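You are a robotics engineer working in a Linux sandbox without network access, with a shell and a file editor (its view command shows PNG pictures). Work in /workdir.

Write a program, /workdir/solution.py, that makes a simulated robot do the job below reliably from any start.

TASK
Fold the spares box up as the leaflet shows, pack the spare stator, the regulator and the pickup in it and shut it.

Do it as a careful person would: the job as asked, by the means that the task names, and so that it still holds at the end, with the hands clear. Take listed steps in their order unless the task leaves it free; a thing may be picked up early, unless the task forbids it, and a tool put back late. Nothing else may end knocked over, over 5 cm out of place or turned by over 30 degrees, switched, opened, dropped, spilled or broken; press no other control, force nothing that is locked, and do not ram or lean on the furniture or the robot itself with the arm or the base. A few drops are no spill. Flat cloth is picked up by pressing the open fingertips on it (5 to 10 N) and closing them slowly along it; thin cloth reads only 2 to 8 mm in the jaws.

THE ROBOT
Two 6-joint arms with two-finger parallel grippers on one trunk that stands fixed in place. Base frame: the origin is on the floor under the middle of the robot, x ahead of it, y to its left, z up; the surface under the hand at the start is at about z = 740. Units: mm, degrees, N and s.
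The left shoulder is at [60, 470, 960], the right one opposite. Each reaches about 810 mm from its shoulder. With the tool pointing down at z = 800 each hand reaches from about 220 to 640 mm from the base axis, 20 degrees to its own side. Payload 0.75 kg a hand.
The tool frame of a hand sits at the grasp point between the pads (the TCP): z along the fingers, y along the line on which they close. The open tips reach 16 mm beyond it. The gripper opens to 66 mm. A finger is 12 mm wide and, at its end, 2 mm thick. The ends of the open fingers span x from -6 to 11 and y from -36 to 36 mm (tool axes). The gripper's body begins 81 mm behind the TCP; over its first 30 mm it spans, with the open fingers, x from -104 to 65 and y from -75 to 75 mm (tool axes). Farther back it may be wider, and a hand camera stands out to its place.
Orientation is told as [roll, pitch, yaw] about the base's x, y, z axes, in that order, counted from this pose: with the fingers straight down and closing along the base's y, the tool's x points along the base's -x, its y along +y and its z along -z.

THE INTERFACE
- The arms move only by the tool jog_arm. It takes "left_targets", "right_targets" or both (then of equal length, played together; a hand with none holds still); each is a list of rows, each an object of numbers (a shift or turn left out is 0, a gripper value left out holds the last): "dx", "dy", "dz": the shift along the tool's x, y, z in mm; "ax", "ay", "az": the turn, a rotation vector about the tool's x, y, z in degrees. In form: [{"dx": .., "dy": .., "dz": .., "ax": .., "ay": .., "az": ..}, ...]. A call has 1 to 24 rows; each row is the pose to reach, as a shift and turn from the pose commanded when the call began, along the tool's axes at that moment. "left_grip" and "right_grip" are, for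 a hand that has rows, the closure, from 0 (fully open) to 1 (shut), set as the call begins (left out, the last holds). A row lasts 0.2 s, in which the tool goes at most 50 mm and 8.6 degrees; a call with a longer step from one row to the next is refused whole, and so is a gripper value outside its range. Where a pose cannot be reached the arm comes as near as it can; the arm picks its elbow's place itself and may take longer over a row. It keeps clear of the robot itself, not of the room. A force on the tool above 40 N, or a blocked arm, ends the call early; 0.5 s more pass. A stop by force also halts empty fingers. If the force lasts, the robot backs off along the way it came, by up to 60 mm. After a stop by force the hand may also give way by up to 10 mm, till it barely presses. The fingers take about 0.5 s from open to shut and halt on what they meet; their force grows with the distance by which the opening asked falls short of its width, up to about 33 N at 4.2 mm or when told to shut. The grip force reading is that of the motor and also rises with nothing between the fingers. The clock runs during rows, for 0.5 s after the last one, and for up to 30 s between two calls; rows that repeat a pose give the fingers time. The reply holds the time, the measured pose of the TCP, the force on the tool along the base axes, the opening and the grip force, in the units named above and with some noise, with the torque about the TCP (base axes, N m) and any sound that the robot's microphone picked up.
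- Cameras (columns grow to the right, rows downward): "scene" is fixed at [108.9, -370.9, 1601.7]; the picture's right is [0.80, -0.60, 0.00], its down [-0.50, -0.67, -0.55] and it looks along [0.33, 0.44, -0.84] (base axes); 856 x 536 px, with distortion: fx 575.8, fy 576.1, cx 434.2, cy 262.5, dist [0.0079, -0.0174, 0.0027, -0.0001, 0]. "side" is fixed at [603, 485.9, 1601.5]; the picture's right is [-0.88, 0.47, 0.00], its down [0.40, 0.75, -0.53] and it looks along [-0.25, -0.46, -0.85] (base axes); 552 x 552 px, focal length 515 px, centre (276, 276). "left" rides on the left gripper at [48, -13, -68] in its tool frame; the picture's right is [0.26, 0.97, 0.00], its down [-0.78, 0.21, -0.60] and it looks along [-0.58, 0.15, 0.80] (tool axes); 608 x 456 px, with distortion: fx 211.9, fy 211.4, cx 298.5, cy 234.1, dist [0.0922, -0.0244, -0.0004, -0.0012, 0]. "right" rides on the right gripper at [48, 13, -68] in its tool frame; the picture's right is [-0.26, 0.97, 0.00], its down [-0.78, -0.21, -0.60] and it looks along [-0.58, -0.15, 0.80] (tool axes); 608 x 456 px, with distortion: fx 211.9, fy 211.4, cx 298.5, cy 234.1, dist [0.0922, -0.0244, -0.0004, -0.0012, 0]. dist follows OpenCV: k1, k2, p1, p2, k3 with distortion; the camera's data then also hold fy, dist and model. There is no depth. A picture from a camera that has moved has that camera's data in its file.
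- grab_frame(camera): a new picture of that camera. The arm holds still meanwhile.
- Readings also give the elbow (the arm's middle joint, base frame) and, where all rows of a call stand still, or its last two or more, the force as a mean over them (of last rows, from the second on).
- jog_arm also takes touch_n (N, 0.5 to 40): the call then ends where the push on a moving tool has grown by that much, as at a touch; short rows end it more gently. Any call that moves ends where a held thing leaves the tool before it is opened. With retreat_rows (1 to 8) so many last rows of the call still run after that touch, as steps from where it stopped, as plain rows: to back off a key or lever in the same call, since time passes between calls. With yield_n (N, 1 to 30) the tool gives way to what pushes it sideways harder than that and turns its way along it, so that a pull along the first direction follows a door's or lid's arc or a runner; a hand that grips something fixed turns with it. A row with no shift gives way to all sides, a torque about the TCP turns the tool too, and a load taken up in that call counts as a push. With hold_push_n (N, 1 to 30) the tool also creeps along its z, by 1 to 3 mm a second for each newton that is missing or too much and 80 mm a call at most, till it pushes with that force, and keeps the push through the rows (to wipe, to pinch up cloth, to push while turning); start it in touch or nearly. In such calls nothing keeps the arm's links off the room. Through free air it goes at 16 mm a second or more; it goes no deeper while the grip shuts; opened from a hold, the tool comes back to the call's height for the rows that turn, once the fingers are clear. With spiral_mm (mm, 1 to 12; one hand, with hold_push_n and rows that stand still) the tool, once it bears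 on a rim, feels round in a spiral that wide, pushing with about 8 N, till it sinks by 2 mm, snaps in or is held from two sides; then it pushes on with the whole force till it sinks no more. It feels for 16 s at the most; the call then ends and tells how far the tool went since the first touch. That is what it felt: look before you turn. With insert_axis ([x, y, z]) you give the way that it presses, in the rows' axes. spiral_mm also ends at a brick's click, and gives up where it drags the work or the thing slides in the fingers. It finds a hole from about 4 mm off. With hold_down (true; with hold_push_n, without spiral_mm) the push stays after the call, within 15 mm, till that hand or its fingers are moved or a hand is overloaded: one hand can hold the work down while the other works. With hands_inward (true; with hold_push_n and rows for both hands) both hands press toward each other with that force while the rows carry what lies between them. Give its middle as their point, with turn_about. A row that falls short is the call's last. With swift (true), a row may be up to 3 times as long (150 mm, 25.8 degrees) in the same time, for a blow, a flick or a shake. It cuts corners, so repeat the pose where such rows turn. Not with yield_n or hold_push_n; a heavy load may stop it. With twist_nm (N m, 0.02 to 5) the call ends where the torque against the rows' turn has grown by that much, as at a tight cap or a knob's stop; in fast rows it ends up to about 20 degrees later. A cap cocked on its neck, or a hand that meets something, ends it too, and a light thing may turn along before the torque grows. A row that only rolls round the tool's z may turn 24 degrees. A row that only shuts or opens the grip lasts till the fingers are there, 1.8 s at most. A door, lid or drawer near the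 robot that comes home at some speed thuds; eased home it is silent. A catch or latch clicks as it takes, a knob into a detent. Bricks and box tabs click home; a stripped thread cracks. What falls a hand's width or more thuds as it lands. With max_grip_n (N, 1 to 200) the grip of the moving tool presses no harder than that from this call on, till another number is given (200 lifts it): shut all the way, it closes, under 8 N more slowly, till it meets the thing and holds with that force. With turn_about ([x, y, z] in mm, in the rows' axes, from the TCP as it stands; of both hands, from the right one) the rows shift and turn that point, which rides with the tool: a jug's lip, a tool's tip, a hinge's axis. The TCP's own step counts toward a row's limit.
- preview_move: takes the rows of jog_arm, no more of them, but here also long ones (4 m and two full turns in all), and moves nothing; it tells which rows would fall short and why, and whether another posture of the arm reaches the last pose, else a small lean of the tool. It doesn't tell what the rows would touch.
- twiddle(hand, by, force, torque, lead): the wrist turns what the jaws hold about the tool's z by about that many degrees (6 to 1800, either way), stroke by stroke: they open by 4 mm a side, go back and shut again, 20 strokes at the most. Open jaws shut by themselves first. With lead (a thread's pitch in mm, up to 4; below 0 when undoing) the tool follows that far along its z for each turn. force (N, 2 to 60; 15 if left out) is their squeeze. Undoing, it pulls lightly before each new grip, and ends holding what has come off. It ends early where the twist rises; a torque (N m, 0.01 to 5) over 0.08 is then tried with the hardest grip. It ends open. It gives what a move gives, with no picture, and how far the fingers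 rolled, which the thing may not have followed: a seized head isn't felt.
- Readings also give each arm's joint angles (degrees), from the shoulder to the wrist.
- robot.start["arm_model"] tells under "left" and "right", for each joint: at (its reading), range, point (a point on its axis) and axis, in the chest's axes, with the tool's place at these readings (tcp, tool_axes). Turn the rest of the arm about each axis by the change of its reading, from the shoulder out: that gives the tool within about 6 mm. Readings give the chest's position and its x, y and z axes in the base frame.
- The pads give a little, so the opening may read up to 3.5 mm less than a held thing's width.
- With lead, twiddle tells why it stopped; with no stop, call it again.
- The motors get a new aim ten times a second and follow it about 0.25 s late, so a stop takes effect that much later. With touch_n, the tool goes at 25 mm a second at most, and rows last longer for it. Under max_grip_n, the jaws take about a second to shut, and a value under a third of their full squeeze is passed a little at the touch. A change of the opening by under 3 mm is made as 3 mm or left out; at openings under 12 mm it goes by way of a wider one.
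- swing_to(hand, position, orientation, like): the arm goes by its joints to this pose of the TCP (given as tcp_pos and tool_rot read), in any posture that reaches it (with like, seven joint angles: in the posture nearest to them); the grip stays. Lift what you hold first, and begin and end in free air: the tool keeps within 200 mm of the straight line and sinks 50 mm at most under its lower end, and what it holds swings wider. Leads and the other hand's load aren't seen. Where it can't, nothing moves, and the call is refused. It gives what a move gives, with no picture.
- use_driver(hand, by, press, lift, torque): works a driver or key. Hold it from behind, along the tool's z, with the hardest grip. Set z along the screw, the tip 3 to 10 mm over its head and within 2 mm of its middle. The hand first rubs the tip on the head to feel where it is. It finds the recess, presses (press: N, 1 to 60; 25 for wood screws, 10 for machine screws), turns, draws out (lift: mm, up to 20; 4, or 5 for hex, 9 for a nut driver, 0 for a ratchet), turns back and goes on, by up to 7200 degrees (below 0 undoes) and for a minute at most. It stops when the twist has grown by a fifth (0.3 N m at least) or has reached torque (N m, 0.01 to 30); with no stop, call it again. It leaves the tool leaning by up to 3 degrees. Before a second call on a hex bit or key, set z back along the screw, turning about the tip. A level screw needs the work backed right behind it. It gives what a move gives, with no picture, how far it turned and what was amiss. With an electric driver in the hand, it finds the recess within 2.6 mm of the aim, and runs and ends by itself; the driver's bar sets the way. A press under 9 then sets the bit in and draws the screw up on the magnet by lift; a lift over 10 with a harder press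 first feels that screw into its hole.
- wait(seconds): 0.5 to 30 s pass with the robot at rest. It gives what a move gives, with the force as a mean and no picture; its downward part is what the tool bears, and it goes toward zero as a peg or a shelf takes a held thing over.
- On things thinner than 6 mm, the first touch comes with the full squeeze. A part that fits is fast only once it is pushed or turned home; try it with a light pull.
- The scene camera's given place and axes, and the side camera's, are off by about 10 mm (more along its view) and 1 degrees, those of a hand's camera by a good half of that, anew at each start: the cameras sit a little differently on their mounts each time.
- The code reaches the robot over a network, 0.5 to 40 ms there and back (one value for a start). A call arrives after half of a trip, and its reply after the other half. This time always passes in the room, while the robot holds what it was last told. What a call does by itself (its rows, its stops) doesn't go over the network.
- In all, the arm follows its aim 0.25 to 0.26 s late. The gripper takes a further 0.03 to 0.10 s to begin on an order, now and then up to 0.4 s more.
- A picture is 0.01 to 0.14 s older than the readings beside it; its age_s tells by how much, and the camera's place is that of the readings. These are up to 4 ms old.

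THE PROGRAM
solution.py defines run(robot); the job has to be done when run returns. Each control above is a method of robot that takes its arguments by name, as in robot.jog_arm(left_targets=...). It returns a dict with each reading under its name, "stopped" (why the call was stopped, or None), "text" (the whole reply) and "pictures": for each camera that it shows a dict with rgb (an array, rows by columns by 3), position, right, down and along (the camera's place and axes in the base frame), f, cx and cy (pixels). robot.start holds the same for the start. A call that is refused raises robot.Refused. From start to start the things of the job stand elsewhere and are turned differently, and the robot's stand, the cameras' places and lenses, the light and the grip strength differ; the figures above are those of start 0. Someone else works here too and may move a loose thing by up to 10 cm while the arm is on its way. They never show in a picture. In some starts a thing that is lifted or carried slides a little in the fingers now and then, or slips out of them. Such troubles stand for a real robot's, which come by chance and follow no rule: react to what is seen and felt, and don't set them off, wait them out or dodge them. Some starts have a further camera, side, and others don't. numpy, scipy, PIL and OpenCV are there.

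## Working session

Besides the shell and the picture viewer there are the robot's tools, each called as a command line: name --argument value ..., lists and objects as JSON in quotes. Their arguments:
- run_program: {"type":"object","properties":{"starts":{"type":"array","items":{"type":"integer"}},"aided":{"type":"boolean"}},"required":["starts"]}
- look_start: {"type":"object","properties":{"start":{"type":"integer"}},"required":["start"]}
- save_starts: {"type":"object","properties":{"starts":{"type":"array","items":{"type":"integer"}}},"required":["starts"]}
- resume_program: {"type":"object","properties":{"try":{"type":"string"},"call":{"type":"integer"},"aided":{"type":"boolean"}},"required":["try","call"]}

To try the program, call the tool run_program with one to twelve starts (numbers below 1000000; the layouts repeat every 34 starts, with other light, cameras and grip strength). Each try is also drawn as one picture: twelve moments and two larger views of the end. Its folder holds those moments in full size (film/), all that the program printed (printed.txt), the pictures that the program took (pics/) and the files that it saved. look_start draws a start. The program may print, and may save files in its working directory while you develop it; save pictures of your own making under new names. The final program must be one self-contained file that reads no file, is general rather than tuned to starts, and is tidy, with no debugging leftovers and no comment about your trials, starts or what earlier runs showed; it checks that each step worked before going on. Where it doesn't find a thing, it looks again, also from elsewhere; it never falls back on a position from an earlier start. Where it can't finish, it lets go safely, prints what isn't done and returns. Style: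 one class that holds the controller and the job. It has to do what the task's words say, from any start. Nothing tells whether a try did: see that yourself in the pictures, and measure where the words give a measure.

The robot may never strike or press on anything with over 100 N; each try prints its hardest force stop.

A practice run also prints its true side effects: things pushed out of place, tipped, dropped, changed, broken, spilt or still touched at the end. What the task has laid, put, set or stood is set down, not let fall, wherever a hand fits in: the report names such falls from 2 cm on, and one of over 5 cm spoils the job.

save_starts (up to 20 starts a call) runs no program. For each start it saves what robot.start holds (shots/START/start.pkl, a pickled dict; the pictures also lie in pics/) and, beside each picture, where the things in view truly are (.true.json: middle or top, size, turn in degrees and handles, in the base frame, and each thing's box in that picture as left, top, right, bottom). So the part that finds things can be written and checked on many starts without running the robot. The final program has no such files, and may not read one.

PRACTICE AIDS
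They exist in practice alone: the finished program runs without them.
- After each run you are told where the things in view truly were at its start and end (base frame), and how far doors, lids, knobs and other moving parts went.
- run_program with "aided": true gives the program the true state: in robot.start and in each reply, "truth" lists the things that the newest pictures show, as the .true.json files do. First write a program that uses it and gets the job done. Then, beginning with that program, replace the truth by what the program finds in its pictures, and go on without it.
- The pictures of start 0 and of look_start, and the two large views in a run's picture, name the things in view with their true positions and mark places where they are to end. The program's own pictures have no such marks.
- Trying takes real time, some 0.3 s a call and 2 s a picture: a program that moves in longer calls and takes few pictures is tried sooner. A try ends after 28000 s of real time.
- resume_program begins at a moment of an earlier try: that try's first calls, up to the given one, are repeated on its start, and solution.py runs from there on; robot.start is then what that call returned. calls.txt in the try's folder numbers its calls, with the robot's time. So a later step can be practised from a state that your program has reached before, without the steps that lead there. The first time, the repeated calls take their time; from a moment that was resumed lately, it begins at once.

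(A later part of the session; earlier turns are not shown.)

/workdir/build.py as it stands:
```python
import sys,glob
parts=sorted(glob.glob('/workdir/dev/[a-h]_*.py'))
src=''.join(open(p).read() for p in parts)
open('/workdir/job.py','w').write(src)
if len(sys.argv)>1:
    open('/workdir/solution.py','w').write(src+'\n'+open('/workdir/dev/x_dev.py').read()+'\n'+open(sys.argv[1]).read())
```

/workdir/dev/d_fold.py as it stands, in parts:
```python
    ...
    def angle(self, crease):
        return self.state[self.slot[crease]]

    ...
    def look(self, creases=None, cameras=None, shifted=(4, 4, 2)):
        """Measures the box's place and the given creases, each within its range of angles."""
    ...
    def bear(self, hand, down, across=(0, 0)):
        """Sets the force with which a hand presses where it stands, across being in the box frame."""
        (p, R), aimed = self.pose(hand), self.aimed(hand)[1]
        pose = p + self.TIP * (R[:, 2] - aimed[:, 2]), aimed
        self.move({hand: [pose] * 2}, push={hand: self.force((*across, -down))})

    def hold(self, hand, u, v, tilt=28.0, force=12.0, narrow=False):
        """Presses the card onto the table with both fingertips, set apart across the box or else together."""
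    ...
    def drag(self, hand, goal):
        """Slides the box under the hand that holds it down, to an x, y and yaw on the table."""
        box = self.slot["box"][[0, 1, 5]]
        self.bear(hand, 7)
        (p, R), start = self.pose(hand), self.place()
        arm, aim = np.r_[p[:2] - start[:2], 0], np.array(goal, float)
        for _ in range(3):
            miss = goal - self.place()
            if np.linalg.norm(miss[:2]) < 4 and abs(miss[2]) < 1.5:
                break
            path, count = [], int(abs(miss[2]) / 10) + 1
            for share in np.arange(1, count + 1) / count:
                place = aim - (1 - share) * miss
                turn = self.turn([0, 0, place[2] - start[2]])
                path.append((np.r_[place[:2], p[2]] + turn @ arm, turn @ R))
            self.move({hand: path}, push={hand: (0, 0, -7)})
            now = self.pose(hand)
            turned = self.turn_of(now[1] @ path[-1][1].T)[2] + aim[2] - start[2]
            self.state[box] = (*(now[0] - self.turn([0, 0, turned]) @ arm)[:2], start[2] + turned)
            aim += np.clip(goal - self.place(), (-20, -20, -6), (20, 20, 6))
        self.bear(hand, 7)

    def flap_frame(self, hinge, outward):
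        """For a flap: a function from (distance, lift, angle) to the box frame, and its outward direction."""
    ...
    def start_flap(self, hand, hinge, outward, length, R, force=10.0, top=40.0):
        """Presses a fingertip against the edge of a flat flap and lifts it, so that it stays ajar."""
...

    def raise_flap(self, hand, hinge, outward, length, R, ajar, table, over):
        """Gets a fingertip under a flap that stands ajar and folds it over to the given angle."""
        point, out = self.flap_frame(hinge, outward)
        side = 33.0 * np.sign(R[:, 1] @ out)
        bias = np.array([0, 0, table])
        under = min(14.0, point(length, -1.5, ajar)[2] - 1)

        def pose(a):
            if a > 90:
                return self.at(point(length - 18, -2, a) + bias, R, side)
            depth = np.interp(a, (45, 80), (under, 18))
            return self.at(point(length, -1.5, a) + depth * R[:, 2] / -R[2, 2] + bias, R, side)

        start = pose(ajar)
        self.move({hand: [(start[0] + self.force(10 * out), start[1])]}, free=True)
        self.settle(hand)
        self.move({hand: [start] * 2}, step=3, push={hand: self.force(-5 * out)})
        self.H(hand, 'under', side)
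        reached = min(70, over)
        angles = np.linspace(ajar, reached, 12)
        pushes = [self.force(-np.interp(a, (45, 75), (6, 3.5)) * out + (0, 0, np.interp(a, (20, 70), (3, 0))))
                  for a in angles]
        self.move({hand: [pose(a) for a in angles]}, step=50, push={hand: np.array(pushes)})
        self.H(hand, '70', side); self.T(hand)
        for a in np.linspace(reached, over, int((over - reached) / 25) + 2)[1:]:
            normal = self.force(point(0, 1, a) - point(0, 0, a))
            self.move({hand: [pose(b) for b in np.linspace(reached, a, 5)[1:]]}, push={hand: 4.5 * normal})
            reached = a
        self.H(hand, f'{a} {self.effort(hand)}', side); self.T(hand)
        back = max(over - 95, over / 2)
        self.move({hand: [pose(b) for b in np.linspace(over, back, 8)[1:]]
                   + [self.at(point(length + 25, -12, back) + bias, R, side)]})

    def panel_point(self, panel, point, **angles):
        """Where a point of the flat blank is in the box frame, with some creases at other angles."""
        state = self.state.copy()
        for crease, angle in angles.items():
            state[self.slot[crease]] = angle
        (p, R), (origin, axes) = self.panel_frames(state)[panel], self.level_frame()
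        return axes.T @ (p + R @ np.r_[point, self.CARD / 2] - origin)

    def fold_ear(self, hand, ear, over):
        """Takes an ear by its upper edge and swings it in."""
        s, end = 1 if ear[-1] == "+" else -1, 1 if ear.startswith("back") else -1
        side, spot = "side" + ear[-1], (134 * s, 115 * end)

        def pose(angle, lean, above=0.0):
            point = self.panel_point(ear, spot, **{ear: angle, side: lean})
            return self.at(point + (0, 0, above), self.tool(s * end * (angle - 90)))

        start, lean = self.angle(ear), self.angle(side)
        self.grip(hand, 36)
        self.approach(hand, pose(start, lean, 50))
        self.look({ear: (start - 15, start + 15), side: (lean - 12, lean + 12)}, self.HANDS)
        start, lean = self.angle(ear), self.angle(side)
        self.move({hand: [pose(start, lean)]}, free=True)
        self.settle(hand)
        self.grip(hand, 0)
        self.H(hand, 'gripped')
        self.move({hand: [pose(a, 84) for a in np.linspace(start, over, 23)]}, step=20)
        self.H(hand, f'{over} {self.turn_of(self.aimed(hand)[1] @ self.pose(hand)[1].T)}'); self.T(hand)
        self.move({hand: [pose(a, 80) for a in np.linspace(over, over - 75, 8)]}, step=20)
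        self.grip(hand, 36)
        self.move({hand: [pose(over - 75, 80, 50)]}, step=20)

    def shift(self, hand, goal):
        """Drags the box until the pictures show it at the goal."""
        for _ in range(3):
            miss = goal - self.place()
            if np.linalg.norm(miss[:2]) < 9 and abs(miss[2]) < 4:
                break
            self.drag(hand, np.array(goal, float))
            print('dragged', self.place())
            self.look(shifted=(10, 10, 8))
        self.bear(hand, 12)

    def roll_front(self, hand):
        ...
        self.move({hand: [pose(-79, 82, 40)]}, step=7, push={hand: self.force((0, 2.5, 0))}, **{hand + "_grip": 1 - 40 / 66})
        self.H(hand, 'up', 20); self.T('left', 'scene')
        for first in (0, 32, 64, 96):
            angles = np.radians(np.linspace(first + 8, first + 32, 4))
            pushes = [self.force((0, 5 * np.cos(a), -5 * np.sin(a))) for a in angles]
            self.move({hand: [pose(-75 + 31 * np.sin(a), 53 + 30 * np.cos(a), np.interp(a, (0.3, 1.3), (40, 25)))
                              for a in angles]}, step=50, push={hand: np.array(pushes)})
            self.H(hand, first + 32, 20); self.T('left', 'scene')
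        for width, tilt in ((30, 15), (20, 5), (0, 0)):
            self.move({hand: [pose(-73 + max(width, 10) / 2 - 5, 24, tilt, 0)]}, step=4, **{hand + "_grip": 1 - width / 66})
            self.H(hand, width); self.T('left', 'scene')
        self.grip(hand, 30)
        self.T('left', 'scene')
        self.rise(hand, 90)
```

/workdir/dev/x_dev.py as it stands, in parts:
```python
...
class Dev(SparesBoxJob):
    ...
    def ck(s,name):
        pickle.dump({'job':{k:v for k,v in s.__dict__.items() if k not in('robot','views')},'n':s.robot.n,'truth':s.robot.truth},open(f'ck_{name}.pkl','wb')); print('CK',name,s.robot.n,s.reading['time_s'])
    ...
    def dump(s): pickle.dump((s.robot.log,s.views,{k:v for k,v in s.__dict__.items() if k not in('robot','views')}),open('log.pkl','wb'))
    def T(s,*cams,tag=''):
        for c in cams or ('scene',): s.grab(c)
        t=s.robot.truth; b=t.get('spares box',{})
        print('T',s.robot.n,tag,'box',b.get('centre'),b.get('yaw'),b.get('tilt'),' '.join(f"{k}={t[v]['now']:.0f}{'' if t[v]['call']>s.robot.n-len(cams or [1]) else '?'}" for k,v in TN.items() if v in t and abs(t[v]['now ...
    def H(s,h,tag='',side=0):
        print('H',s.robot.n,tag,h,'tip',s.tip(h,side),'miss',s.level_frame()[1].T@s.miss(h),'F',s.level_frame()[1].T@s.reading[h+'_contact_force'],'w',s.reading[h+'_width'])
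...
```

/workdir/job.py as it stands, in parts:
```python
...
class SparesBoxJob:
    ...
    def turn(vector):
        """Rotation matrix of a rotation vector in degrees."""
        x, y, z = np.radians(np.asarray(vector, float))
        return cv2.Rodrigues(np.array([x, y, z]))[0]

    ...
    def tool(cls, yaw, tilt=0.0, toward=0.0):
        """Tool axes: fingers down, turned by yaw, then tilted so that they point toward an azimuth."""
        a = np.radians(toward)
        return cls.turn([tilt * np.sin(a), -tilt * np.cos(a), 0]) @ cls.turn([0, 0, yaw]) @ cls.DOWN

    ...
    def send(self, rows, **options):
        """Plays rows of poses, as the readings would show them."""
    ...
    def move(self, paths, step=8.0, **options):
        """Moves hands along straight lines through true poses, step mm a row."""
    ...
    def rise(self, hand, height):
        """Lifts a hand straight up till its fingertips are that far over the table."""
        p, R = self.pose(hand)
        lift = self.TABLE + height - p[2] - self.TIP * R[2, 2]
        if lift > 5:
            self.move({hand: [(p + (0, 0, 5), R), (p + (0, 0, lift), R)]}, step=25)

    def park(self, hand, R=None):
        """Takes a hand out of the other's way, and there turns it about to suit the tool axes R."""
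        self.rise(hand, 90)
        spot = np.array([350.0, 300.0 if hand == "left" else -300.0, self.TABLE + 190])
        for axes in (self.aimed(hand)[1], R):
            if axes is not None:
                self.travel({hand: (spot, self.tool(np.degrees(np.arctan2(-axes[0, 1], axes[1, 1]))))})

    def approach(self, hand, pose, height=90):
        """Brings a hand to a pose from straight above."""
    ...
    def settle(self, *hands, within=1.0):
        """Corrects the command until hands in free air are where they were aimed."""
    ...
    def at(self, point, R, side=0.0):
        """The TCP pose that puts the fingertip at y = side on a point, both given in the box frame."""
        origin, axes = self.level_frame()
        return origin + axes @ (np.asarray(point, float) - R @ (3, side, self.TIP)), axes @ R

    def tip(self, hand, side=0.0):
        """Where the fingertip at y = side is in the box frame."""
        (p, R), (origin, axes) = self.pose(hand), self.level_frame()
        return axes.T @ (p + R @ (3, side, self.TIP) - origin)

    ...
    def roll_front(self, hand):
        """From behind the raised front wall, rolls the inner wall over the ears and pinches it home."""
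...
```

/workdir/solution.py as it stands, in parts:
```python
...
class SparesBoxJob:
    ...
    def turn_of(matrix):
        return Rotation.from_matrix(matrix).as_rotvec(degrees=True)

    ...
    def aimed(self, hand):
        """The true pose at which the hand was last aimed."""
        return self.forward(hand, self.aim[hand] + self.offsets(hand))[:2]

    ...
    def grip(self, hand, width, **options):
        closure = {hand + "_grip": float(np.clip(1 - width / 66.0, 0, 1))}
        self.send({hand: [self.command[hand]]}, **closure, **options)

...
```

```bash
cd /workdir && cat runs/020_start5/printed.txt | cut -c1-200 | head -70
```

```text
dragged [407.2  30.9  -4.2]
L 87 136 0.16 [402.3  39.2   0.4] [393.0, 43.0] 6.0 
dragged [406.8  31.8  -3.6]
L 96 321 0.4 [400.   32.6   4.2] [395.0, 35.0] 6.0 
dragged [404.1  33.1  -3.5]
L 105 587 0.72 [401.6  31.4   5.2] [397.0, 34.0] 6.0 
H 107 bear right tip [ 32.6 -32.3   4.5] miss [4.  2.2 0.5] F [ 8.7  5.8 20.3] w 65.3
   ! 109 ['left'] {'plat': 9}
L 111 207 0.91 [396.8  27.8   5.1] [393.0, 30.0] 6.0 
   ! 112 ['left'] {'plat': -1}
   ! 113 ['left'] {'plat': -1}
   ! 114 ['left'] {'plat': -1}
   ! 115 ['left'] {'plat': -1}
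   ! 116 ['left'] {'plat': -1}
   ! 117 ['left'] {'plat': 1}
   ! 118 ['left'] {'plat': 6}
H 118 edge left tip [-146.7   27.7    3.6] miss [-1.2 -2.2 -1.2] F [-14.3   3.5   0.3] w 65.9
   ! 119 ['left'] {'plat': 6}
H 119 top left tip [-139.1   30.3   25.9] miss [ 2.1 -4.8  9.9] F [-9.  -2.3 -3.1] w 65.9
T 120  box [396.0, 28.0, 741.0] 4.0 0 side-=26 side+=66
   ! 121 ['left'] {'plat': 9}
table 3.0168836270834163
L 126 677 0.76 [397.4  23.8   3.3] [393.0, 26.0] 4.0 side-=7/6.7
   ! 127 ['left'] {'plat': 0}
   ! 128 ['left'] {'plat': 1}
   ! 129 ['left'] {'plat': 1}
   ! 130 ['left'] {'plat': 1}
   ! 131 ['left'] {'plat': 3}
H 131 under left tip [-147.3   26.2    3. ] miss [ 0.3 -2.6  0.9] F [-7.4  5.1  2.3] w 65.9
H 132 70 left tip [-133.2   20.5   31.6] miss [19.6  0.3  4.2] F [-11.7   6.9   3.7] w 65.9
T 133  box [396.0, 23.0, 741.0] 4.0 0 side-=41 side+=66
   ! 137 ['left'] {'hands': 8}
H 137 155.0 [ 4.4 -3.  -8.9] left tip [-71.4  23.3  25.3] miss [ 3.9  2.  -4.9] F [-7.5  6.  12.9] w 65.9
T 138  box [396.0, 23.0, 741.0] 4.0 0 side-=139 side+=66 front ear-=-7 back ear-=-7
L 144 636 0.77 [400.7  20.8   3.8] [396.0, 23.0] 4.0 side-=72/70.9
CK side- 144 172.2
L 160 154 0.74 [397.8  17.2   3.7] [394.0, 20.0] 4.0 back ear-=-1/-0.5 side-=71/70.8
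H 166 gripped left tip [-103.1  113.9   39.4] miss [-6.4  1.  -2.7] F [ 2.5 -1.8 -0.3] w 2.4
H 168 175 [ 0.3  0.2 -2.2] left tip [-89.4  34.1  40.4] miss [-7.4 -2.5 -1.2] F [ 4.4 -4.1 -1.3] w 3.8
T 169  box [393.0, 20.0, 742.0] 5.0 0 side-=87 side+=66 back ear-=164 front=-2 inner=1
L 176 708 0.75 [396.8  17.6   4.2] [393.0, 20.0] 5.0 back ear-=89/89.8 side-=72/71.1
dragged [331.3  14.3   0. ]
L 185 673 0.75 [342.5  11.7  -3.2] [339.0, 13.0] -3.0 
dragged [334.2  13.6  -0.1]
L 192 675 0.74 [341.5  10.2  -3.3] [338.0, 12.0] -3.0 
dragged [333.   14.5   0.3]
L 200 662 0.73 [338.1  12.9  -1.8] [335.0, 14.0] -1.0 
L 206 169 0.57 [338.1  13.   -1.8] [335.0, 14.0] -1.0 back ear+=0/0.0 side+=66/65.7
H 213 gripped left tip [111.1 113.8  35.8] miss [0.6 1.1 0. ] F [-2.   2.   4.5] w 5.1
H 215 175 [-0.8 -0.8  1.6] left tip [91.2 32.8 39. ] miss [ 5.3 -1.3  0.1] F [-9.6 11.   5.6] w 4.3
T 216  box [335.0, 14.0, 741.0] -1.0 0 side-=71 side+=83 back ear-=90 back ear+=164
L 223 640 0.7 [339.5  12.1  -2.3] [336.0, 14.0] -2.0 back ear+=89/89.6 side+=67/67.2
CK back 223 270.0
L 237 211 0.91 [342.1   7.9  -2.1] [339.0, 10.0] -2.0 front ear+=0/0.0 side+=68/67.1
H 239 gripped right tip [ 110.5 -115.3   35. ] miss [0.4 0.2 1.2] F [0.5 2.4 6. ] w 5.0
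H 241 155 [ 0.1 -0.3 -0.4] right tip [ 80.  -34.4  39.2] miss [ 2.8 -0.7  1.5] F [-1.8 -1.1  0.5] w 1.9
T 242  box [340.0, 10.0, 742.0] -1.0 0 side-=71? side+=88 front ear+=155 back ear-=90 back ear+=90
L 249 670 0.74 [343.6   8.8  -1.7] [341.0, 11.0] -1.0 front ear+=81/79.8 side+=67/67.4
dragged [372.6  22.4  -0.7]
L 258 743 0.81 [370.3  22.4  -1.4] [367.0, 24.0] -1.0 
L 264 167 0.82 [369.3  23.9  -1.5] [367.0, 25.0] -1.0 front ear-=-1/-0.5 side-=71/70.4
H 268 gripped right tip [-106.2 -112.6   38. ] miss [-2.9 -2.1 -1.2] F [2.5 3.2 0.7] w 2.1
H 270 155 [ 0.  -0.1 -0.2] right tip [-85.1 -34.6  39.3] miss [ 2.3 -0.8  1.4] F [-1.9 -1.2 -0.8] w 2.1
T 271  box [362.0, 25.0, 743.0] -2.0 0 side-=89 side+=67? front ear-=156 front ear+=80? back ear-=89 back ear+=89 back=-2 lid=2 wing-=1
L 278 698 0.72 [365.3  23.2  -2.5] [362.0, 25.0] -2.0 front ear-=57/80.5 side-=73/71.4
CK ears 278 357.8
```

```bash
cd /workdir && cat runs/014_start5/printed.txt | cut -c1-200 | tail -40; tail -32 runs/014_start5/solution.py; ls runs/014_start5/pics | tail -30
```

```text
L 149 257 0.58 [312.4  74.8  11.4] [311.0, 77.0, 741.0] 12.0 {'side+': (np.float64(57.6), 57.4)}
H 151 a90 left tip [102.5  21.7  38.8] miss [ 0.9  8.4 -2.3] F [ 5.1 -3.3 -2.8] w 0.0
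T 152  box [311.0, 77.0, 741.0] 12.0 0 side+=97
H 153 a120 left tip [88.8 20.6 39.8] miss [-2.3  9.4 -6.9] F [ 5.5 -1.8  0.2] w 0.0
T 154  box [311.0, 77.0, 741.0] 12.0 0 side+=116
H 155 a135 left tip [79.8 19.9 35.9] miss [-1.1 10.1 -7.7] F [ 3.8 -1.   1. ] w 0.0
T 156  box [311.0, 77.0, 741.0] 12.0 0 side+=130
T 158 released box [311.0, 77.0, 741.0] 12.0 0 side+=68
H 159 a150 left tip [78.2 18.2 31.7] miss [-6.  11.9 -9.9] F [ 5.  -0.2  4.1] w 0.0
T 160  box [311.0, 77.0, 741.0] 12.0 0 side+=136 front ear+=-2 back ear+=-2
H 161 a165 left tip [75.9 18.  28.1] miss [ -8.6  12.1 -13.8] F [ 3.2  4.4 12.6] w 0.0
T 162  box [311.0, 77.0, 741.0] 12.0 0 side+=142 front ear+=-14 back ear+=-14
T 164 released box [311.0, 77.0, 741.0] 12.0 0 side+=78 front ear+=-4 back ear+=-4
H 165 a180 left tip [76.5 15.6 25.8] miss [-12.1  14.5 -19.8] F [ 2.8  4.4 19.3] w 0.0
T 166  box [311.0, 77.0, 741.0] 12.0 0 side+=144 front ear+=-20 back ear+=-20
H 167 a195 left tip [74.6 14.6 21.1] miss [-10.9  15.5 -23.5] F [ 1.   8.  22.1] w 0.0
T 168  box [311.0, 77.0, 741.0] 12.0 0 side+=152 front ear+=-47 back ear+=-47
T 170 released box [311.0, 77.0, 741.0] 12.0 0 side+=87 front ear+=-32 back ear+=-32
T 174  box [311.0, 77.0, 741.0] 12.0 0 side+=87 front ear+=-32 back ear+=-32
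CK free 175 235.6
    def L(s,cams,creases={},box=(4,4,2)):
        V=[s.grab(c) for c in cams]
        s.loosen(s.slot['box'][[0,1,5]],box)
        for k,(a,d) in creases.items(): s.state[s.slot[k]]=a; s.loosen(s.slot[k],d)
        r=s.fit(V); s.accept(r); t=s.robot.truth
        print('L',s.robot.n,int(r['count']),round(r['share'],2),s.state[s.slot['box'][[0,1,5]]],t['spares box']['centre'],t['spares box']['yaw'],{k:(round(s.state[s.slot[k]],1),t[TN[k]]['now']) for k in creases})

def run(robot):
    j=Dev(robot,'/workdir/runs/012_start5/log.pkl')
    j.move({'left':[j.at((110,20,90),j.tool(60),-33)]}); j.grip('left',0)
    R=j.tool(0,10,-90)
    j.travel({'left':j.at((145,30,90),R)}); j.L(['left','scene','right'],{'side+':(55,10)})
    def P(a,r=32):
        c,s=np.cos(np.radians(a)),np.sin(np.radians(a))
        return j.at((96.5+r*c+7*s,30,4.5+r*s-1.5*c),R)
    j.move({'left':[j.at((145,30,30),R)]})
    a0=50
    for a in (90,120,135,150,165,180,195):
        j.move({'left':[P(x) for x in np.linspace(a0,a,5)]}); j.H('left',f'a{a}'); j.T('left')
        a0=a
        if a in (135,165,195):
            j.move({'left':[P(x) for x in np.linspace(a,60,8)[1:]]+[j.at((150,30,30),R)]}); j.T('left',tag='released'); a0=60
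    j.robot.wait(seconds=20); j.T('left','scene','side')
    j.move({'left':[j.at((150,30,120),R)],'right':[j.at((-10,-20,120),j.tool(-90,25,90))]})
    j.ck('free')
    j.grip('left',66)
    j.travel({'right':(np.array([330,-90,870.]),j.tool(0))});j.travel({'left':(np.array([330,110,905.]),j.tool(-90,45,-90))})
    for yaw in (0,90):
        j.travel({'right':(np.array([330,-90,870.]),j.tool(yaw))})
        for w in (66,0):
            j.grip('right',w); j.robot.wait(seconds=.5); j.grab('left'); j.grab('right')
    j.dump()
194_left.json
194_left.png
197_left.json
197_left.png
199_left.json
199_left.png
201_left.json
201_left.png
204_left.json
204_left.png
205_scene.json
205_scene.png
206_side.json
206_side.png
215_left.json
215_left.png
216_right.json
216_right.png
219_left.json
219_left.png
220_right.json
220_right.png
224_left.json
224_left.png
225_right.json
225_right.png
229_left.json
229_left.png
230_right.json
230_right.png
```

```bash
cd /workdir && python3 - <<'E'
p='dev/d_fold.py'; s=open(p).read()
a=s.index("    def raise_flap("); b=s.index("    def panel_point(")
s=s[:a]+'''    def raise_flap(self, hand, hinge, outward, length, R, ajar, table, over):
        """Gets a fingertip under a flap that stands ajar and folds it over to the given angle."""
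        point, out = self.flap_frame(hinge, outward)
        side = 33.0 * np.sign(R[:, 1] @ out)
        bias = np.array([0, 0, table])
        under = min(14.0, point(length, -1.5, ajar)[2] - 1)

        def pose(a):
            if a > 90:
                return self.at(point(length - np.interp(a, (100, 135), (18, 12)), -2, a) + bias, R, side)
            depth = np.interp(a, (45, 80), (under, 18))
            return self.at(point(length, -1.5, a) + depth * R[:, 2] / -R[2, 2] + bias, R, side)

        def push(a, force=4.5):
            if a < 80:
                return self.force(-np.interp(a, (45, 75), (6, force)) * out + (0, 0, np.interp(a, (20, 70), (3, 0))))
            across = min(force, 2 + 0.6 * force) * np.sin(np.radians(a))
            return self.force(-across * out + (0, 0, force * np.cos(np.radians(a))))

        start = pose(ajar)
        self.move({hand: [(start[0] + self.force(10 * out), start[1])]}, free=True)
        self.settle(hand)
        self.move({hand: [start] * 2}, step=3, push={hand: self.force(-5 * out)})
        angles = np.r_[np.arange(ajar, 70, 5), np.arange(max(ajar, 70), over, 7), over]
        self.move({hand: [pose(a) for a in angles]}, step=50, push={hand: np.array([push(a) for a in angles])})
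        for force in range(8, 30, 3):
            arm = self.tip(hand, side) - bias - point(0, 0, 0)
            reached = np.degrees(np.arctan2(arm[2], arm @ out)) + 3
            self.H(hand, f'{force} {reached:.0f} r={np.hypot(arm[2], arm @ out):.0f}', side); self.T(hand)
            if reached > over - 1:
                break
            self.move({hand: [pose(over)] * 2}, push={hand: push(over, force)})
        back = max(over - 85, over / 2.2)
        self.move({hand: [pose(a) for a in np.linspace(over, back, 9)]
                   + [self.at(point(length + 25, -12, back) + bias, R, side)]}, step=12)

'''+s[b:]
s=s.replace("self.bear(hand, 7)","self.bear(hand, 11)").replace("push={hand: (0, 0, -7)}","push={hand: (0, 0, -11)}")
open(p,'w').write(s)
E
cat > dev/e10.py <<'E'
def run(robot):
    j=Dev(robot,'/workdir/runs/020_start5/ck_side-.pkl')
    try:
        s=-1; name='side-'; R=j.turn([-18,0,0])@j.tool(90,7,0)
        j.raise_flap('left',(96.5*s,25),90-90*s,51.2,R,j.angle(name),3.0,153)
        j.rise('left',90)
        j.look({name:(50,110),'front ear-':(-60,10),'back ear-':(-60,10)})
        j.park('left'); j.shift('right',(345,30,2))
        j.hold('right',-30,5); j.bear('right',18,(2,0))
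        s=1; name='side+'; R=j.turn([-18,0,0])@j.tool(90,7,180)
        j.approach('left',j.at((135,25,70),R,-33)); j.look({name:(50,90)},j.HANDS)
        j.raise_flap('left',(96.5*s,25),90-90*s,51.2,R,j.angle(name),0.0,153)
        j.rise('left',90)
        j.look({name:(50,110),'front ear+':(-60,10),'back ear+':(-60,10)})
        j.ck('sides')
    finally: j.dump()
E
python3 build.py dev/e10.py
```

```text
(no output)
```

resume_program --try "020_start5" --call 144 --aided true

```text
start 5: the program ran to its end; ended at 234 s after 61 calls; force stops 0; side effects: kit box is still touched; picture: runs/028_start5/film.png
truly, at the start (base frame, mm): spares box middle [319.0, 71.0, 741.0], turned 8.0 degrees; spare stator middle [540.0, -284.0, 753.0], turned 108.0 degrees; spares box inside top [318.0, 73.0, 743.0], turned 8.0 degrees; regulator middle [420.0, -217.0, 751.0], turned -24.0 degrees; pickup middle [379.0, -342.0, 750.0], turned 74.0 degrees; spares box inner wall middle [340.0, -87.0, 741.0], turned to -0.0 degrees (shut 90.0, open 0.0); spares box front wall middle [332.0, -31.0, 741.0], turned to -0.0 degrees (shut 90.0, open 0.0); spares box wall top middle [336.0, -59.0, 741.0], turned to -0.0 degrees (shut 90.0, open 0.0); spares box left front ear middle [211.0, -47.0, 741.0], turned to -0.0 degrees (shut 90.0, open 0.0); spares box left side middle [198.0, 55.0, 741.0], turned to -0.0 degrees (shut 90.0, open 0.0); spares box back wall middle [305.0, 172.0, 741.0], turned to -0.0 degrees (shut 90.0, open 0.0); spares box right front ear middle [453.0, -15.0, 741.0], turned to -0.0 degrees (shut 90.0, open 0.0); spares box right side middle [440.0, 87.0, 741.0], turned to 0.0 degrees (shut 90.0, open 0.0); spares box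 left back ear middle [184.0, 156.0, 741.0], turned to 0.0 degrees (shut 90.0, open 0.0); spares box right back ear middle [426.0, 188.0, 741.0], turned to 0.0 degrees (shut 90.0, open 0.0); spares box lid middle [292.0, 268.0, 741.0], turned to 0.0 degrees (shut 90.0, open 0.0)
truly, at the end (base frame, mm): spares box middle [336.0, 30.0, 741.0], turned 1.0 degrees; spare stator middle [540.0, -284.0, 753.0], turned 108.0 degrees; spares box inside top [336.0, 31.0, 743.0], turned 1.0 degrees; regulator middle [420.0, -217.0, 751.0], turned -24.0 degrees; pickup middle [379.0, -342.0, 750.0], turned 74.0 degrees; spares box left side middle [237.0, 27.0, 767.0], turned to 84.4 degrees (shut 90.0, open 0.0); spares box right side middle [434.0, 32.0, 767.0], turned to 87.4 degrees (shut 90.0, open 0.0); spares box right back ear middle [447.0, 129.0, 766.0], turned to -34.1 degrees (shut 90.0, open 0.0); spares box front wall middle [339.0, -73.0, 742.0], turned to 0.0 degrees (shut 90.0, open 0.0); spares box back wall middle [333.0, 132.0, 741.0], turned to 0.1 degrees (shut 90.0, open 0.0); spares box left front ear middle [224.0, -71.0, 765.0], turned to -32.7 degrees (shut 90.0, open 0.0); spares box left back ear middle [219.0, 124.0, 765.0], turned to -32.7 degrees (shut 90.0, open 0.0); spares box wall top middle [339.0, -101.0, 742.0], turned to 0.0 degrees (shut 90.0, open 0.0); spares box right front ear middle [453.0, -65.0, 766.0], turned to -34.1 degrees (shut 90.0, open 0.0); spares box inner wall middle [340.0, -130.0, 742.0], turned to -0.0 degrees (shut 90.0, open 0.0); spares box right lid wing middle [442.0, 235.0, 742.0], turned to 0.2 degrees (shut 90.0, open 0.0)
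truly, parts that move: spares box inner wall turns from 90 (shut) to 0 (open) degrees: -0 at the start, -0 to -0 on the way, -0 at the end; spares box front wall turns from 90 (shut) to 0 (open) degrees: -0 at the start, -0 to 0.2 on the way, 0 at the end; spares box wall top turns from 90 (shut) to 0 (open) degrees: -0 at the start, -0 to -0 on the way, 0 at the end; spares box left front ear turns from 90 (shut) to 0 (open) degrees: -0 at the start, -69.4 to 0.2 on the way, -32.7 at the end; spares box left side turns from 90 (shut) to 0 (open) degrees: -0 at the start, -0 to 158.6 on the way, 84.4 at the end; spares box back wall turns from 90 (shut) to 0 (open) degrees: -0 at the start, -0 to 0.1 on the way, 0.1 at the end; spares box right front ear turns from 90 (shut) to 0 (open) degrees: -0 at the start, -71.4 to -0 on the way, -34.1 at the end; spares box right side turns from 90 (shut) to 0 (open) degrees: 0 at the start, 0 to 159.4 on the way, 87.4 at the end
   ! 150 ['left'] {'hands': 6}
H 150 8 146 r=36 left tip [-67.8  30.2  26.2] miss [ 5.  -4.8 -1.9] F [-10.5  11.3  18.3] w 65.9
T 151  box [396.0, 23.0, 741.0] 4.0 0 side-=145 side+=66 front ear-=-20 back ear-=-20
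   ! 152 ['left'] {'hands': 6}
H 152 11 152 r=36 left tip [-65.6  30.3  23.2] miss [ 2.9 -4.9  1. ] F [-8.4  6.5 16. ] w 65.9
T 153  box [396.0, 23.0, 741.0] 4.0 0 side-=150 side+=66 front ear-=-39 back ear-=-39
   ! 154 ['left'] {'hands': 6}
H 154 14 160 r=36 left tip [-63.2  30.2  18.5] miss [ 0.5 -4.9  5.6] F [-7.4  2.2 12.9] w 65.9
T 155  box [396.0, 23.0, 741.0] 4.0 0 side-=159 side+=66 front ear-=-69 back ear-=-69
   ! 156 ['left'] {'hands': 6}
L 161 721 0.76 [400.6  20.5   3.8] [396.0, 23.0] 4.0 side-=85/85.5 front ear-=-33/-32.8 back ear-=-32/-32.8
dragged [337.8  32.9   2.7]
L 171 701 0.79 [340.9  30.7   0.4] [337.0, 32.0] 1.0 
L 186 219 0.73 [339.7  28.5   0.3] [337.0, 30.0] 1.0 side+=66/65.8
   ! 189 ['left'] {'hands': 10}
   ! 190 ['left'] {'hands': 2}
H 190 8 139 r=38 left tip [69.3 22.5 28.1] miss [-6.9  2.5 -6.5] F [ 4.7 -0.9 12.5] w 65.9
T 191  box [336.0, 30.0, 741.0] 1.0 0 side-=84 side+=140 front ear-=-33 front ear+=-10 back ear-=-33 back ear+=-10
   ! 192 ['left'] {'hands': 7}
H 192 11 142 r=38 left tip [67.8 22.6 26.2] miss [-5.4  2.  -4.3] F [ 5.6 -1.7 12.7] w 65.9
T 193  box [336.0, 30.0, 741.0] 1.0 0 side-=84 side+=144 front ear-=-33 front ear+=-20 back ear-=-33 back ear+=-20
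   ! 194 ['left'] {'hands': 7}
H 194 14 145 r=38 left tip [66.3 22.6 24.9] miss [-4.   1.8 -3. ] F [ 6.5 -1.2 14.4] w 65.9
T 195  box [336.0, 30.0, 741.0] 1.0 0 side-=84 side+=147 front ear-=-33 front ear+=-28 back ear-=-33 back ear+=-28
   ! 196 ['left'] {'hands': 7}
H 196 17 148 r=38 left tip [65.3 22.9 23.5] miss [-3.   1.4 -1.6] F [ 7.  -2.4 16.5] w 65.9
T 197  box [336.0, 30.0, 741.0] 1.0 0 side-=84 side+=150 front ear-=-33 front ear+=-37 back ear-=-33 back ear+=-37
   ! 198 ['left'] {'hands': 7}
H 198 20 157 r=38 left tip [62.3 22.9 18. ] miss [-0.1  1.2  3.7] F [10.5 -6.7 13.1] w 65.9
T 199  box [336.0, 30.0, 741.0] 1.0 0 side-=84 side+=159 front ear-=-33 front ear+=-71 back ear-=-33 back ear+=-71
   ! 200 ['left'] {'hands': 2}
L 205 759 0.68 [340.   28.    0.9] [336.0, 30.0] 1.0 side+=88/87.4 front ear+=-34/-34.1 back ear+=-34/-34.1
CK sides 205 234.1
```

```bash
cd /workdir && python3 - <<'E'
p='dev/d_fold.py'; s=open(p).read()
a=s.index("    def fold_ear("); b=s.index("    def shift(")
s=s[:a]+'''    def fold_ear(self, hand, ear, over):
        """Takes an ear by its upper edge and swings it in."""
        s, end = 1 if ear[-1] == "+" else -1, 1 if ear.startswith("back") else -1
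        side, spot = "side" + ear[-1], (134 * s, 115 * end)

        def pose(angle, lean, above=0.0):
            point = self.panel_point(ear, spot, **{ear: angle, side: lean})
            return self.at(point + (0, 0, above), self.tool(s * end * (max(angle, -15) - 90)))

        start, lean = self.angle(ear), self.angle(side)
        self.grip(hand, 36)
        self.approach(hand, pose(start, lean, 50))
        self.look({ear: (start - 15, start + 15), side: (lean - 12, lean + 12)}, self.HANDS)
        start, lean = self.angle(ear), self.angle(side)
        self.move({hand: [pose(start, lean)]}, free=True)
        self.settle(hand, within=2)
        self.grip(hand, 0)
        self.H(hand, 'gripped')
        self.move({hand: [pose(a, 83) for a in np.linspace(start, over, 24)]}, step=20)
        self.H(hand, f'{over} {self.turn_of(self.aimed(hand)[1] @ self.pose(hand)[1].T)}'); self.T(hand)
        self.move({hand: [pose(a, 83) for a in np.linspace(over, over - 75, 8)]}, step=20)
        self.grip(hand, 36)
        self.move({hand: [pose(over - 75, 83, 50)]}, step=20)
        self.state[self.slot[ear]] = over - 80

'''+s[b:]
open(p,'w').write(s)
E
cat > dev/e11.py <<'E'
def run(robot):
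    j=Dev(robot,'/workdir/runs/028_start5/ck_sides.pkl')
    try:
        j.hold('right',0,-130)
        j.fold_ear('left','back ear+',175); j.look({'back ear+':(50,120),'side+':(70,95)})
        j.park('left'); j.shift('right',(385,25,0))
        j.fold_ear('left','back ear-',175); j.look({'back ear-':(50,120),'side-':(70,95)})
        j.ck('back')
        j.hold('left',0,150)
        j.fold_ear('right','front ear-',165); j.look({'front ear-':(50,120),'side-':(70,95)})
        j.park('right'); j.shift('left',(335,20,0))
        j.fold_ear('right','front ear+',165); j.look({'front ear+':(50,120),'side+':(70,95)})
        j.ck('ears')
        j.hold('left',0,45,25,20,narrow=True); j.bear('left',20,(0,-3))
        z=j.start_flap('right',(0,-76.6),-90,106,j.tool(0,7,90),8,60)
        j.look({'front':(0,50),'top':(0,30)}); j.ck('ajar')
    finally: j.dump()
E
python3 build.py dev/e11.py; tail -12 runs/026_start5/solution.py
```

```text
def run(robot):
    j=Dev(robot,'/workdir/runs/024_start5/ck_ajar.pkl')
    try:
        j.bear('left',20,(0,-4))
        z=j.start_flap('right',(0,-76.6),-90,106,j.tool(0,7,90),8,60)
        j.bear('left',14,(0,-2))
        j.state[j.slot['top']]=8
        j.look({'front':(0,60),'top':(0,30),'inner':(0,21)}); j.ck('ajar')
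        assert j.angle('front')>12
        j.roll_front('right')
        j.look({'front':(40,100),'top':(30,100),'inner':(0,100),'side+':(60,95),'side-':(60,95)}); j.ck('front')
    finally: j.dump()
```

resume_program --try "028_start5" --call 205 --aided true

```text
start 5: the program ran to its end; ended at 478 s after 162 calls; force stops 0; side effects: kit box is still touched; picture: runs/029_start5/film.png
truly, at the start (base frame, mm): spares box middle [319.0, 71.0, 741.0], turned 8.0 degrees; spare stator middle [540.0, -284.0, 753.0], turned 108.0 degrees; spares box inside top [318.0, 73.0, 743.0], turned 8.0 degrees; regulator middle [420.0, -217.0, 751.0], turned -24.0 degrees; pickup middle [379.0, -342.0, 750.0], turned 74.0 degrees; spares box inner wall middle [340.0, -87.0, 741.0], turned to -0.0 degrees (shut 90.0, open 0.0); spares box front wall middle [332.0, -31.0, 741.0], turned to -0.0 degrees (shut 90.0, open 0.0); spares box wall top middle [336.0, -59.0, 741.0], turned to -0.0 degrees (shut 90.0, open 0.0); spares box left front ear middle [211.0, -47.0, 741.0], turned to -0.0 degrees (shut 90.0, open 0.0); spares box left side middle [198.0, 55.0, 741.0], turned to -0.0 degrees (shut 90.0, open 0.0); spares box back wall middle [305.0, 172.0, 741.0], turned to -0.0 degrees (shut 90.0, open 0.0); spares box right front ear middle [453.0, -15.0, 741.0], turned to -0.0 degrees (shut 90.0, open 0.0); spares box right side middle [440.0, 87.0, 741.0], turned to 0.0 degrees (shut 90.0, open 0.0); spares box left back ear middle [184.0, 156.0, 741.0], turned to 0.0 degrees (shut 90.0, open 0.0); spares box right back ear middle [426.0, 188.0, 741.0], turned to 0.0 degrees (shut 90.0, open 0.0); spares box lid middle [292.0, 268.0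, 741.0], turned to 0.0 degrees (shut 90.0, open 0.0)
truly, at the end (base frame, mm): spares box middle [343.0, 23.0, 741.0], turned 4.0 degrees; spare stator middle [540.0, -284.0, 753.0], turned 108.0 degrees; spares box inside top [343.0, 25.0, 743.0], turned 4.0 degrees; regulator middle [420.0, -217.0, 751.0], turned -24.0 degrees; pickup middle [379.0, -342.0, 750.0], turned 74.0 degrees; spares box back wall middle [336.0, 125.0, 741.0], turned to 0.2 degrees (shut 90.0, open 0.0); spares box right back ear middle [407.0, 102.0, 768.0], turned to 88.9 degrees (shut 90.0, open 0.0); spares box left back ear middle [269.0, 92.0, 769.0], turned to 89.3 degrees (shut 90.0, open 0.0); spares box inner wall middle [353.0, -131.0, 768.0], turned to 0.1 degrees (shut 90.0, open 0.0); spares box wall top middle [352.0, -106.0, 755.0], turned to 11.7 degrees (shut 90.0, open 0.0); spares box right side middle [440.0, 30.0, 767.0], turned to 88.3 degrees (shut 90.0, open 0.0); spares box left side middle [245.0, 17.0, 767.0], turned to 86.0 degrees (shut 90.0, open 0.0); spares box front wall middle [350.0, -78.0, 748.0], turned to 14.1 degrees (shut 90.0, open 0.0); spares box right front ear middle [416.0, -47.0, 768.0], turned to 87.1 degrees (shut 90.0, open 0.0); spares box left front ear middle [279.0, -56.0, 769.0], turned to 86.1 degrees (shut 90.0, open 0.0); spares box lid middle [330.0, 222.0, 742.0], turned to -0.1 degrees (shut 90.0, open 0.0)
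truly, parts that move: spares box inner wall turns from 90 (shut) to 0 (open) degrees: -0 at the start, -0 to 12 on the way, 0.1 at the end; spares box front wall turns from 90 (shut) to 0 (open) degrees: -0 at the start, -3 to 40.9 on the way, 14.1 at the end; spares box wall top turns from 90 (shut) to 0 (open) degrees: -0 at the start, -0.8 to 29.4 on the way, 11.7 at the end; spares box left front ear turns from 90 (shut) to 0 (open) degrees: -0 at the start, -69.4 to 162.4 on the way, 86.1 at the end; spares box left side turns from 90 (shut) to 0 (open) degrees: -0 at the start, -0 to 158.6 on the way, 86 at the end; spares box back wall turns from 90 (shut) to 0 (open) degrees: -0 at the start, -1.8 to 0.4 on the way, 0.2 at the end; spares box right front ear turns from 90 (shut) to 0 (open) degrees: -0 at the start, -71.4 to 164.2 on the way, 87.1 at the end; spares box right side turns from 90 (shut) to 0 (open) degrees: 0 at the start, 0 to 159.4 on the way, 88.3 at the end
.0] 1.0 0 side-=84 side+=86 front ear-=-33 front ear+=-34 back ear-=-33? back ear+=164 top=-1 inner=1
L 233 648 0.66 [345.4  29.1   0.3] [342.0, 31.0] 1.0 back ear+=88/89.5 side+=88/87.9
dragged [392.9  19.9  -1.3]
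L 243 870 0.79 [388.9  21.   -0.5] [385.0, 23.0] 0.0 
L 249 198 0.73 [388.4  20.1  -0.6] [385.0, 23.0] 0.0 back ear-=-32/-32.6 side-=86/84.2
H 251 gripped left tip [-120.3  109.3   37.7] miss [-1.6 -0.9 -0.6] F [1.1 1.2 5.4] w 3.4
H 253 175 [ 0.4  0.3 -1.9] left tip [-90.9  33.   40.3] miss [-6.6 -1.5 -1.1] F [ 2.8 -3.5  1.2] w 4.2
T 254  box [382.0, 23.0, 742.0] 1.0 0 side-=88 side+=88 front ear-=-33 front ear+=-34 back ear-=164 back ear+=89
L 261 772 0.74 [385.5  20.1   0.7] [382.0, 22.0] 1.0 back ear-=92/89.7 side-=86/86.0
CK back 261 323.4
L 277 157 0.67 [385.2  20.4   0.6] [382.0, 21.0] 1.0 front ear-=-33/-32.6 side-=87/85.9
H 279 gripped right tip [-118.9 -109.5   36.9] miss [-2.4  1.4  0.6] F [ 1.7 -0.6  4.5] w 2.7
H 281 165 [ 0.4 -0.4  1.1] right tip [-88.9 -34.5  39.2] miss [-1.3  1.6  0.8] F [ 0.3  3.3 -0.7] w 2.2
T 282  box [378.0, 21.0, 742.0] 0.0 0 side-=90 side+=88? front ear-=162 front ear+=-34? back ear-=90 back ear+=89 front=1
L 289 746 0.71 [381.9  19.   -0.5] [378.0, 21.0] 0.0 front ear-=63/86.4 side-=87/86.4
dragged [335.3  21.7   0. ]
L 298 727 0.74 [345.3  22.2   2.3] [342.0, 24.0] 3.0 
dragged [335.6  20.6  -0.6]
L 306 712 0.73 [344.   22.8   2.3] [340.0, 25.0] 3.0 
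dragged [337.2  21.4   0.1]
L 313 697 0.72 [344.   22.8   2.3] [340.0, 25.0] 3.0 
L 321 255 0.73 [344.3  22.5   2.4] [340.0, 25.0] 3.0 front ear+=-33/-33.8 side+=88/87.3
H 326 gripped right tip [ 118.5 -108.1   38.5] miss [ 2.7 -0.1 -0.5] F [-2.6 -2.   0. ] w 2.2
H 328 165 [ 0.1 -0.2 -0.4] right tip [ 88.2 -32.9  39.5] miss [2.1 0.3 0.6] F [-8.2 -9.4  3.3] w 1.9
T 329  box [343.0, 25.0, 742.0] 4.0 0 side-=86? side+=89 front ear-=86? front ear+=164 back ear-=89 back ear+=89 front=1 wing-=1
L 336 641 0.66 [346.4  23.1   3.2] [343.0, 25.0] 4.0 front ear+=94/87.2 side+=89/88.4
CK ears 336 429.7
L 353 69 0.48 [344.8  20.3   3.4] [343.0, 22.0] 4.0 
H 358 edge right tip [  -2.1 -182.2   -0.1] miss [ 0.9 -0.2 -0.4] F [ -2.8 -15.    6.8] w 66.1
H 361 top right tip [  -9.4 -126.    83.7] miss [ 9.2 -6.6  7.2] F [-1.5 -5.1  0.4] w 65.9
T 362  box [343.0, 23.0, 741.0] 4.0 0 side-=86 side+=88 front ear-=86 front ear+=87 back ear-=89 back ear+=89 front=41 top=28 inner=10 wing-=1?
L 367 502 0.59 [346.7  21.3   3.2] [343.0, 23.0] 4.0 front=19/14.1 top=1/11.7
CK ajar 367 477.4
```

```bash
cd /workdir && cat > dev/e8.py <<'E'
def run(robot):
    j=Dev(robot,'/workdir/runs/029_start5/ck_ajar.pkl')
    try:
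        j.bear('left',14,(0,-2))
        j.state[j.slot['front ear-']]=86
        j.roll_front('right')
        j.state[j.slot['top']]=90; j.state[j.slot['inner']]=90
        j.look({'front':(40,100),'top':(30,100),'inner':(0,100),'side+':(60,95),'side-':(60,95)}); j.ck('front')
    finally: j.dump()
E
python3 build.py dev/e8.py
```

```text
(no output)
```

resume_program --try "029_start5" --call 367 --aided true

```text
start 5: the program crashed; ended at 502 s after 27 calls; force stops 0; side effects: kit box is still touched; kit box front is still touched; kit box inner is still touched; picture: runs/030_start5/film.png
truly, at the start (base frame, mm): spares box middle [319.0, 71.0, 741.0], turned 8.0 degrees; spare stator middle [540.0, -284.0, 753.0], turned 108.0 degrees; spares box inside top [318.0, 73.0, 743.0], turned 8.0 degrees; regulator middle [420.0, -217.0, 751.0], turned -24.0 degrees; pickup middle [379.0, -342.0, 750.0], turned 74.0 degrees; spares box inner wall middle [340.0, -87.0, 741.0], turned to -0.0 degrees (shut 90.0, open 0.0); spares box front wall middle [332.0, -31.0, 741.0], turned to -0.0 degrees (shut 90.0, open 0.0); spares box wall top middle [336.0, -59.0, 741.0], turned to -0.0 degrees (shut 90.0, open 0.0); spares box left front ear middle [211.0, -47.0, 741.0], turned to -0.0 degrees (shut 90.0, open 0.0); spares box left side middle [198.0, 55.0, 741.0], turned to -0.0 degrees (shut 90.0, open 0.0); spares box back wall middle [305.0, 172.0, 741.0], turned to -0.0 degrees (shut 90.0, open 0.0); spares box right front ear middle [453.0, -15.0, 741.0], turned to -0.0 degrees (shut 90.0, open 0.0); spares box right side middle [440.0, 87.0, 741.0], turned to 0.0 degrees (shut 90.0, open 0.0); spares box left back ear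 middle [184.0, 156.0, 741.0], turned to 0.0 degrees (shut 90.0, open 0.0); spares box right back ear middle [426.0, 188.0, 741.0], turned to 0.0 degrees (shut 90.0, open 0.0); spares box lid middle [292.0, 268.0, 741.0], turned to 0.0 degrees (shut 90.0, open 0.0)
truly, at the end (base frame, mm): spares box middle [344.0, 26.0, 741.0], turned 5.0 degrees; spare stator middle [540.0, -284.0, 753.0], turned 108.0 degrees; spares box inside top [343.0, 27.0, 743.0], turned 5.0 degrees; regulator middle [420.0, -217.0, 751.0], turned -24.0 degrees; pickup middle [379.0, -342.0, 750.0], turned 74.0 degrees; spares box wall top middle [350.0, -48.0, 792.0], turned to 96.9 degrees (shut 90.0, open 0.0); spares box inner wall middle [349.0, -36.0, 768.0], turned to 62.6 degrees (shut 90.0, open 0.0); spares box front wall middle [350.0, -51.0, 767.0], turned to 88.8 degrees (shut 90.0, open 0.0); spares box back wall middle [335.0, 128.0, 742.0], turned to 0.1 degrees (shut 90.0, open 0.0); spares box left front ear middle [283.0, -53.0, 767.0], turned to 89.5 degrees (shut 90.0, open 0.0); spares box right front ear middle [417.0, -42.0, 767.0], turned to 89.5 degrees (shut 90.0, open 0.0); spares box right back ear middle [405.0, 105.0, 767.0], turned to 88.8 degrees (shut 90.0, open 0.0); spares box left back ear middle [270.0, 93.0, 767.0], turned to 89.3 degrees (shut 90.0, open 0.0); spares box right side middle [440.0, 33.0, 767.0], turned to 90.1 degrees (shut 90.0, open 0.0); spares box left side middle [247.0, 18.0, 767.0], turned to 90.1 degrees (shut 90.0, open 0.0); spares box lid middle [328.0, 224.0, 742.0], turned to -0.1 degrees (shut 90.0, open 0.0)
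truly, parts that move: spares box inner wall turns from 90 (shut) to 0 (open) degrees: -0 at the start, -0 to 62.6 on the way, 62.6 at the end; spares box front wall turns from 90 (shut) to 0 (open) degrees: -0 at the start, -3 to 90.6 on the way, 88.8 at the end; spares box wall top turns from 90 (shut) to 0 (open) degrees: -0 at the start, -0.8 to 97.5 on the way, 96.9 at the end; spares box left front ear turns from 90 (shut) to 0 (open) degrees: -0 at the start, -32.7 to 162.4 on the way, 89.5 at the end; spares box left side turns from 90 (shut) to 0 (open) degrees: -0 at the start, -0 to 90.3 on the way, 90.1 at the end; spares box back wall turns from 90 (shut) to 0 (open) degrees: -0 at the start, -1.8 to 0.4 on the way, 0.1 at the end; spares box right front ear turns from 90 (shut) to 0 (open) degrees: -0 at the start, -34.1 to 164.2 on the way, 89.5 at the end; spares box right side turns from 90 (shut) to 0 (open) degrees: 0 at the start, 0 to 90.3 on the way, 90.1 at the end
1  box [343.0, 25.0, 741.0] 4.0 0 side-=86 side+=88 front ear-=91 front ear+=90 back ear-=89 back ear+=89 front=91 top=33 inner=11 wing-=1?
H 382 64 right tip [ -6.9 -42.9  65.1] miss [ 6.9 -4.2  1.1] F [-3.  -1.9  5.2] w 40.3
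T 384  box [343.0, 25.0, 741.0] 4.0 0 side-=86 side+=88 front ear-=94 front ear+=91 back ear-=89 back ear+=89 front=90 top=60 inner=12 wing-=1?
H 385 96 right tip [ -7.1 -44.2  45.6] miss [6.8 0.1 4. ] F [0.8 0.7 6.9] w 40.6
T 387  box [343.0, 25.0, 741.0] 4.0 0 side-=90 side+=90 front ear-=90 front ear+=90 back ear-=89 back ear+=89 front=87 top=97 inner=12 wing-=1?
H 388 128 right tip [ -6.7 -50.2  31.4] miss [ 6.2 -0.3  2.9] F [-3.   2.1  7.3] w 41.1
T 390  box [343.0, 25.0, 741.0] 4.0 0 side-=90 side+=90 front ear-=90 front ear+=90 back ear-=89 back ear+=89 front=88 top=98 inner=43 wing-=1?
H 391 30 right tip [ -3.2 -61.7  25.2] miss [ 3.2 -1.2 -1.2] F [-4.2 -5.2  5.1] w 31.2
T 393  box [343.0, 25.0, 741.0] 4.0 0 side-=90 side+=90 front ear-=90 front ear+=90 back ear-=89 back ear+=89 front=88 top=96 inner=42 wing-=1?
   # 394 ['stopped in row 3 (right hand): the held thing left the tool; the commanded pose is now the measured one']
Traceback (most recent call last):
  File "solution.py", line 981, in run
    j.roll_front('right')
    ~~~~~~~~~~~~^^^^^^^^^
  File "solution.py", line 875, in roll_front
    self.move({hand: [pose(-73 + max(width, 10) / 2 - 5, 24, tilt, 0)]}, step=4, **{hand + "_grip": 1 - width / 66})
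    ~~~~~~~~~^^^^^^^^^^^^^^^^^^^^^^^^^^^^^^^^^^^^^^^^^^^^^^^^^^^^^^^^^^^^^^^^^^^^^^^^^^^^^^^^^^^^^^^^^^^^^^^^^^^^^^^
  File "solution.py", line 251, in move
    self.drive(courses, **options)
    ~~~~~~~~~~^^^^^^^^^^^^^^^^^^^^
  File "solution.py", line 974, in drive
    return super().drive(courses,*a,**k)
           ~~~~~~~~~~~~~^^^^^^^^^^^^^^^^
  File "solution.py", line 214, in drive
    self.send({hand: poses[first:first + 24] for hand, poses in rows.items()}, **options)
    ~~~~~~~~~^^^^^^^^^^^^^^^^^^^^^^^^^^^^^^^^^^^^^^^^^^^^^^^^^^^^^^^^^^^^^^^^^^^^^^^^^^^^
  File "solution.py", line 196, in send
    raise self.Setback(reply["stopped"] or "a pose was out of reach")
<run_path>.SparesBoxJob.Setback: stopped in row 3 (right hand): the held thing left the tool; the commanded pose is now the measured one
```

```bash
cd /workdir && head -8 runs/030_start5/printed.txt | cut -c1-200; python3 - <<'E'
p='dev/d_fold.py'; s=open(p).read()
a=s.index("        for width, tilt in ((30, 15)")
s=s[:a]+'''        self.move({hand: [pose(-51, 24, 12), pose(-52, 16, 0)]}, step=4, push={hand: self.force((0, -1, 0))})
        self.H(hand, 'low', 20); self.T('left')
        self.grip(hand, 0)
        self.H(hand, 'shut'); self.T('left')
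        self.send({hand: [self.command[hand]] * 3})
        self.H(hand, 'shut'); self.T('left')
        self.grip(hand, 36)
        self.T('left', 'scene')
        self.rise(hand, 90)
'''
open(p,'w').write(s)
E
python3 build.py dev/e8.py
```

```text
H 373 behind right tip [  -1.4 -173.6   21.5] miss [ 1.4 -1.6 -1.2] F [-5.  -6.6  3.1] w 0.0
H 374 shut up right tip [ -3.1 -75.   85. ] miss [ 3.1 -4.1 -2.9] F [-3.3 -4.7  2. ] w 0.0
T 375  box [343.0, 25.0, 741.0] 4.0 0 side-=86 side+=88 front ear-=88 front ear+=89 back ear-=89 back ear+=89 front=81 top=22 inner=6 wing-=1?
H 376 up right tip [ -3.3 -74.2  84.6] miss [ 3.3 -4.9 -2.6] F [ 0.6 -0.1  1.5] w 39.8
T 378  box [343.0, 25.0, 741.0] 4.0 0 side-=86 side+=88 front ear-=89 front ear+=89 back ear-=89 back ear+=89 front=83 top=19 inner=4 wing-=1?
H 379 32 right tip [ -6.9 -53.1  78.6] miss [ 6.9 -5.7  0. ] F [-2.3 -5.4  4.8] w 40.0
T 381  box [343.0, 25.0, 741.0] 4.0 0 side-=86 side+=88 front ear-=91 front ear+=90 back ear-=89 back ear+=89 front=91 top=33 inner=11 wing-=1?
H 382 64 right tip [ -6.9 -42.9  65.1] miss [ 6.9 -4.2  1.1] F [-3.  -1.9  5.2] w 40.3
```

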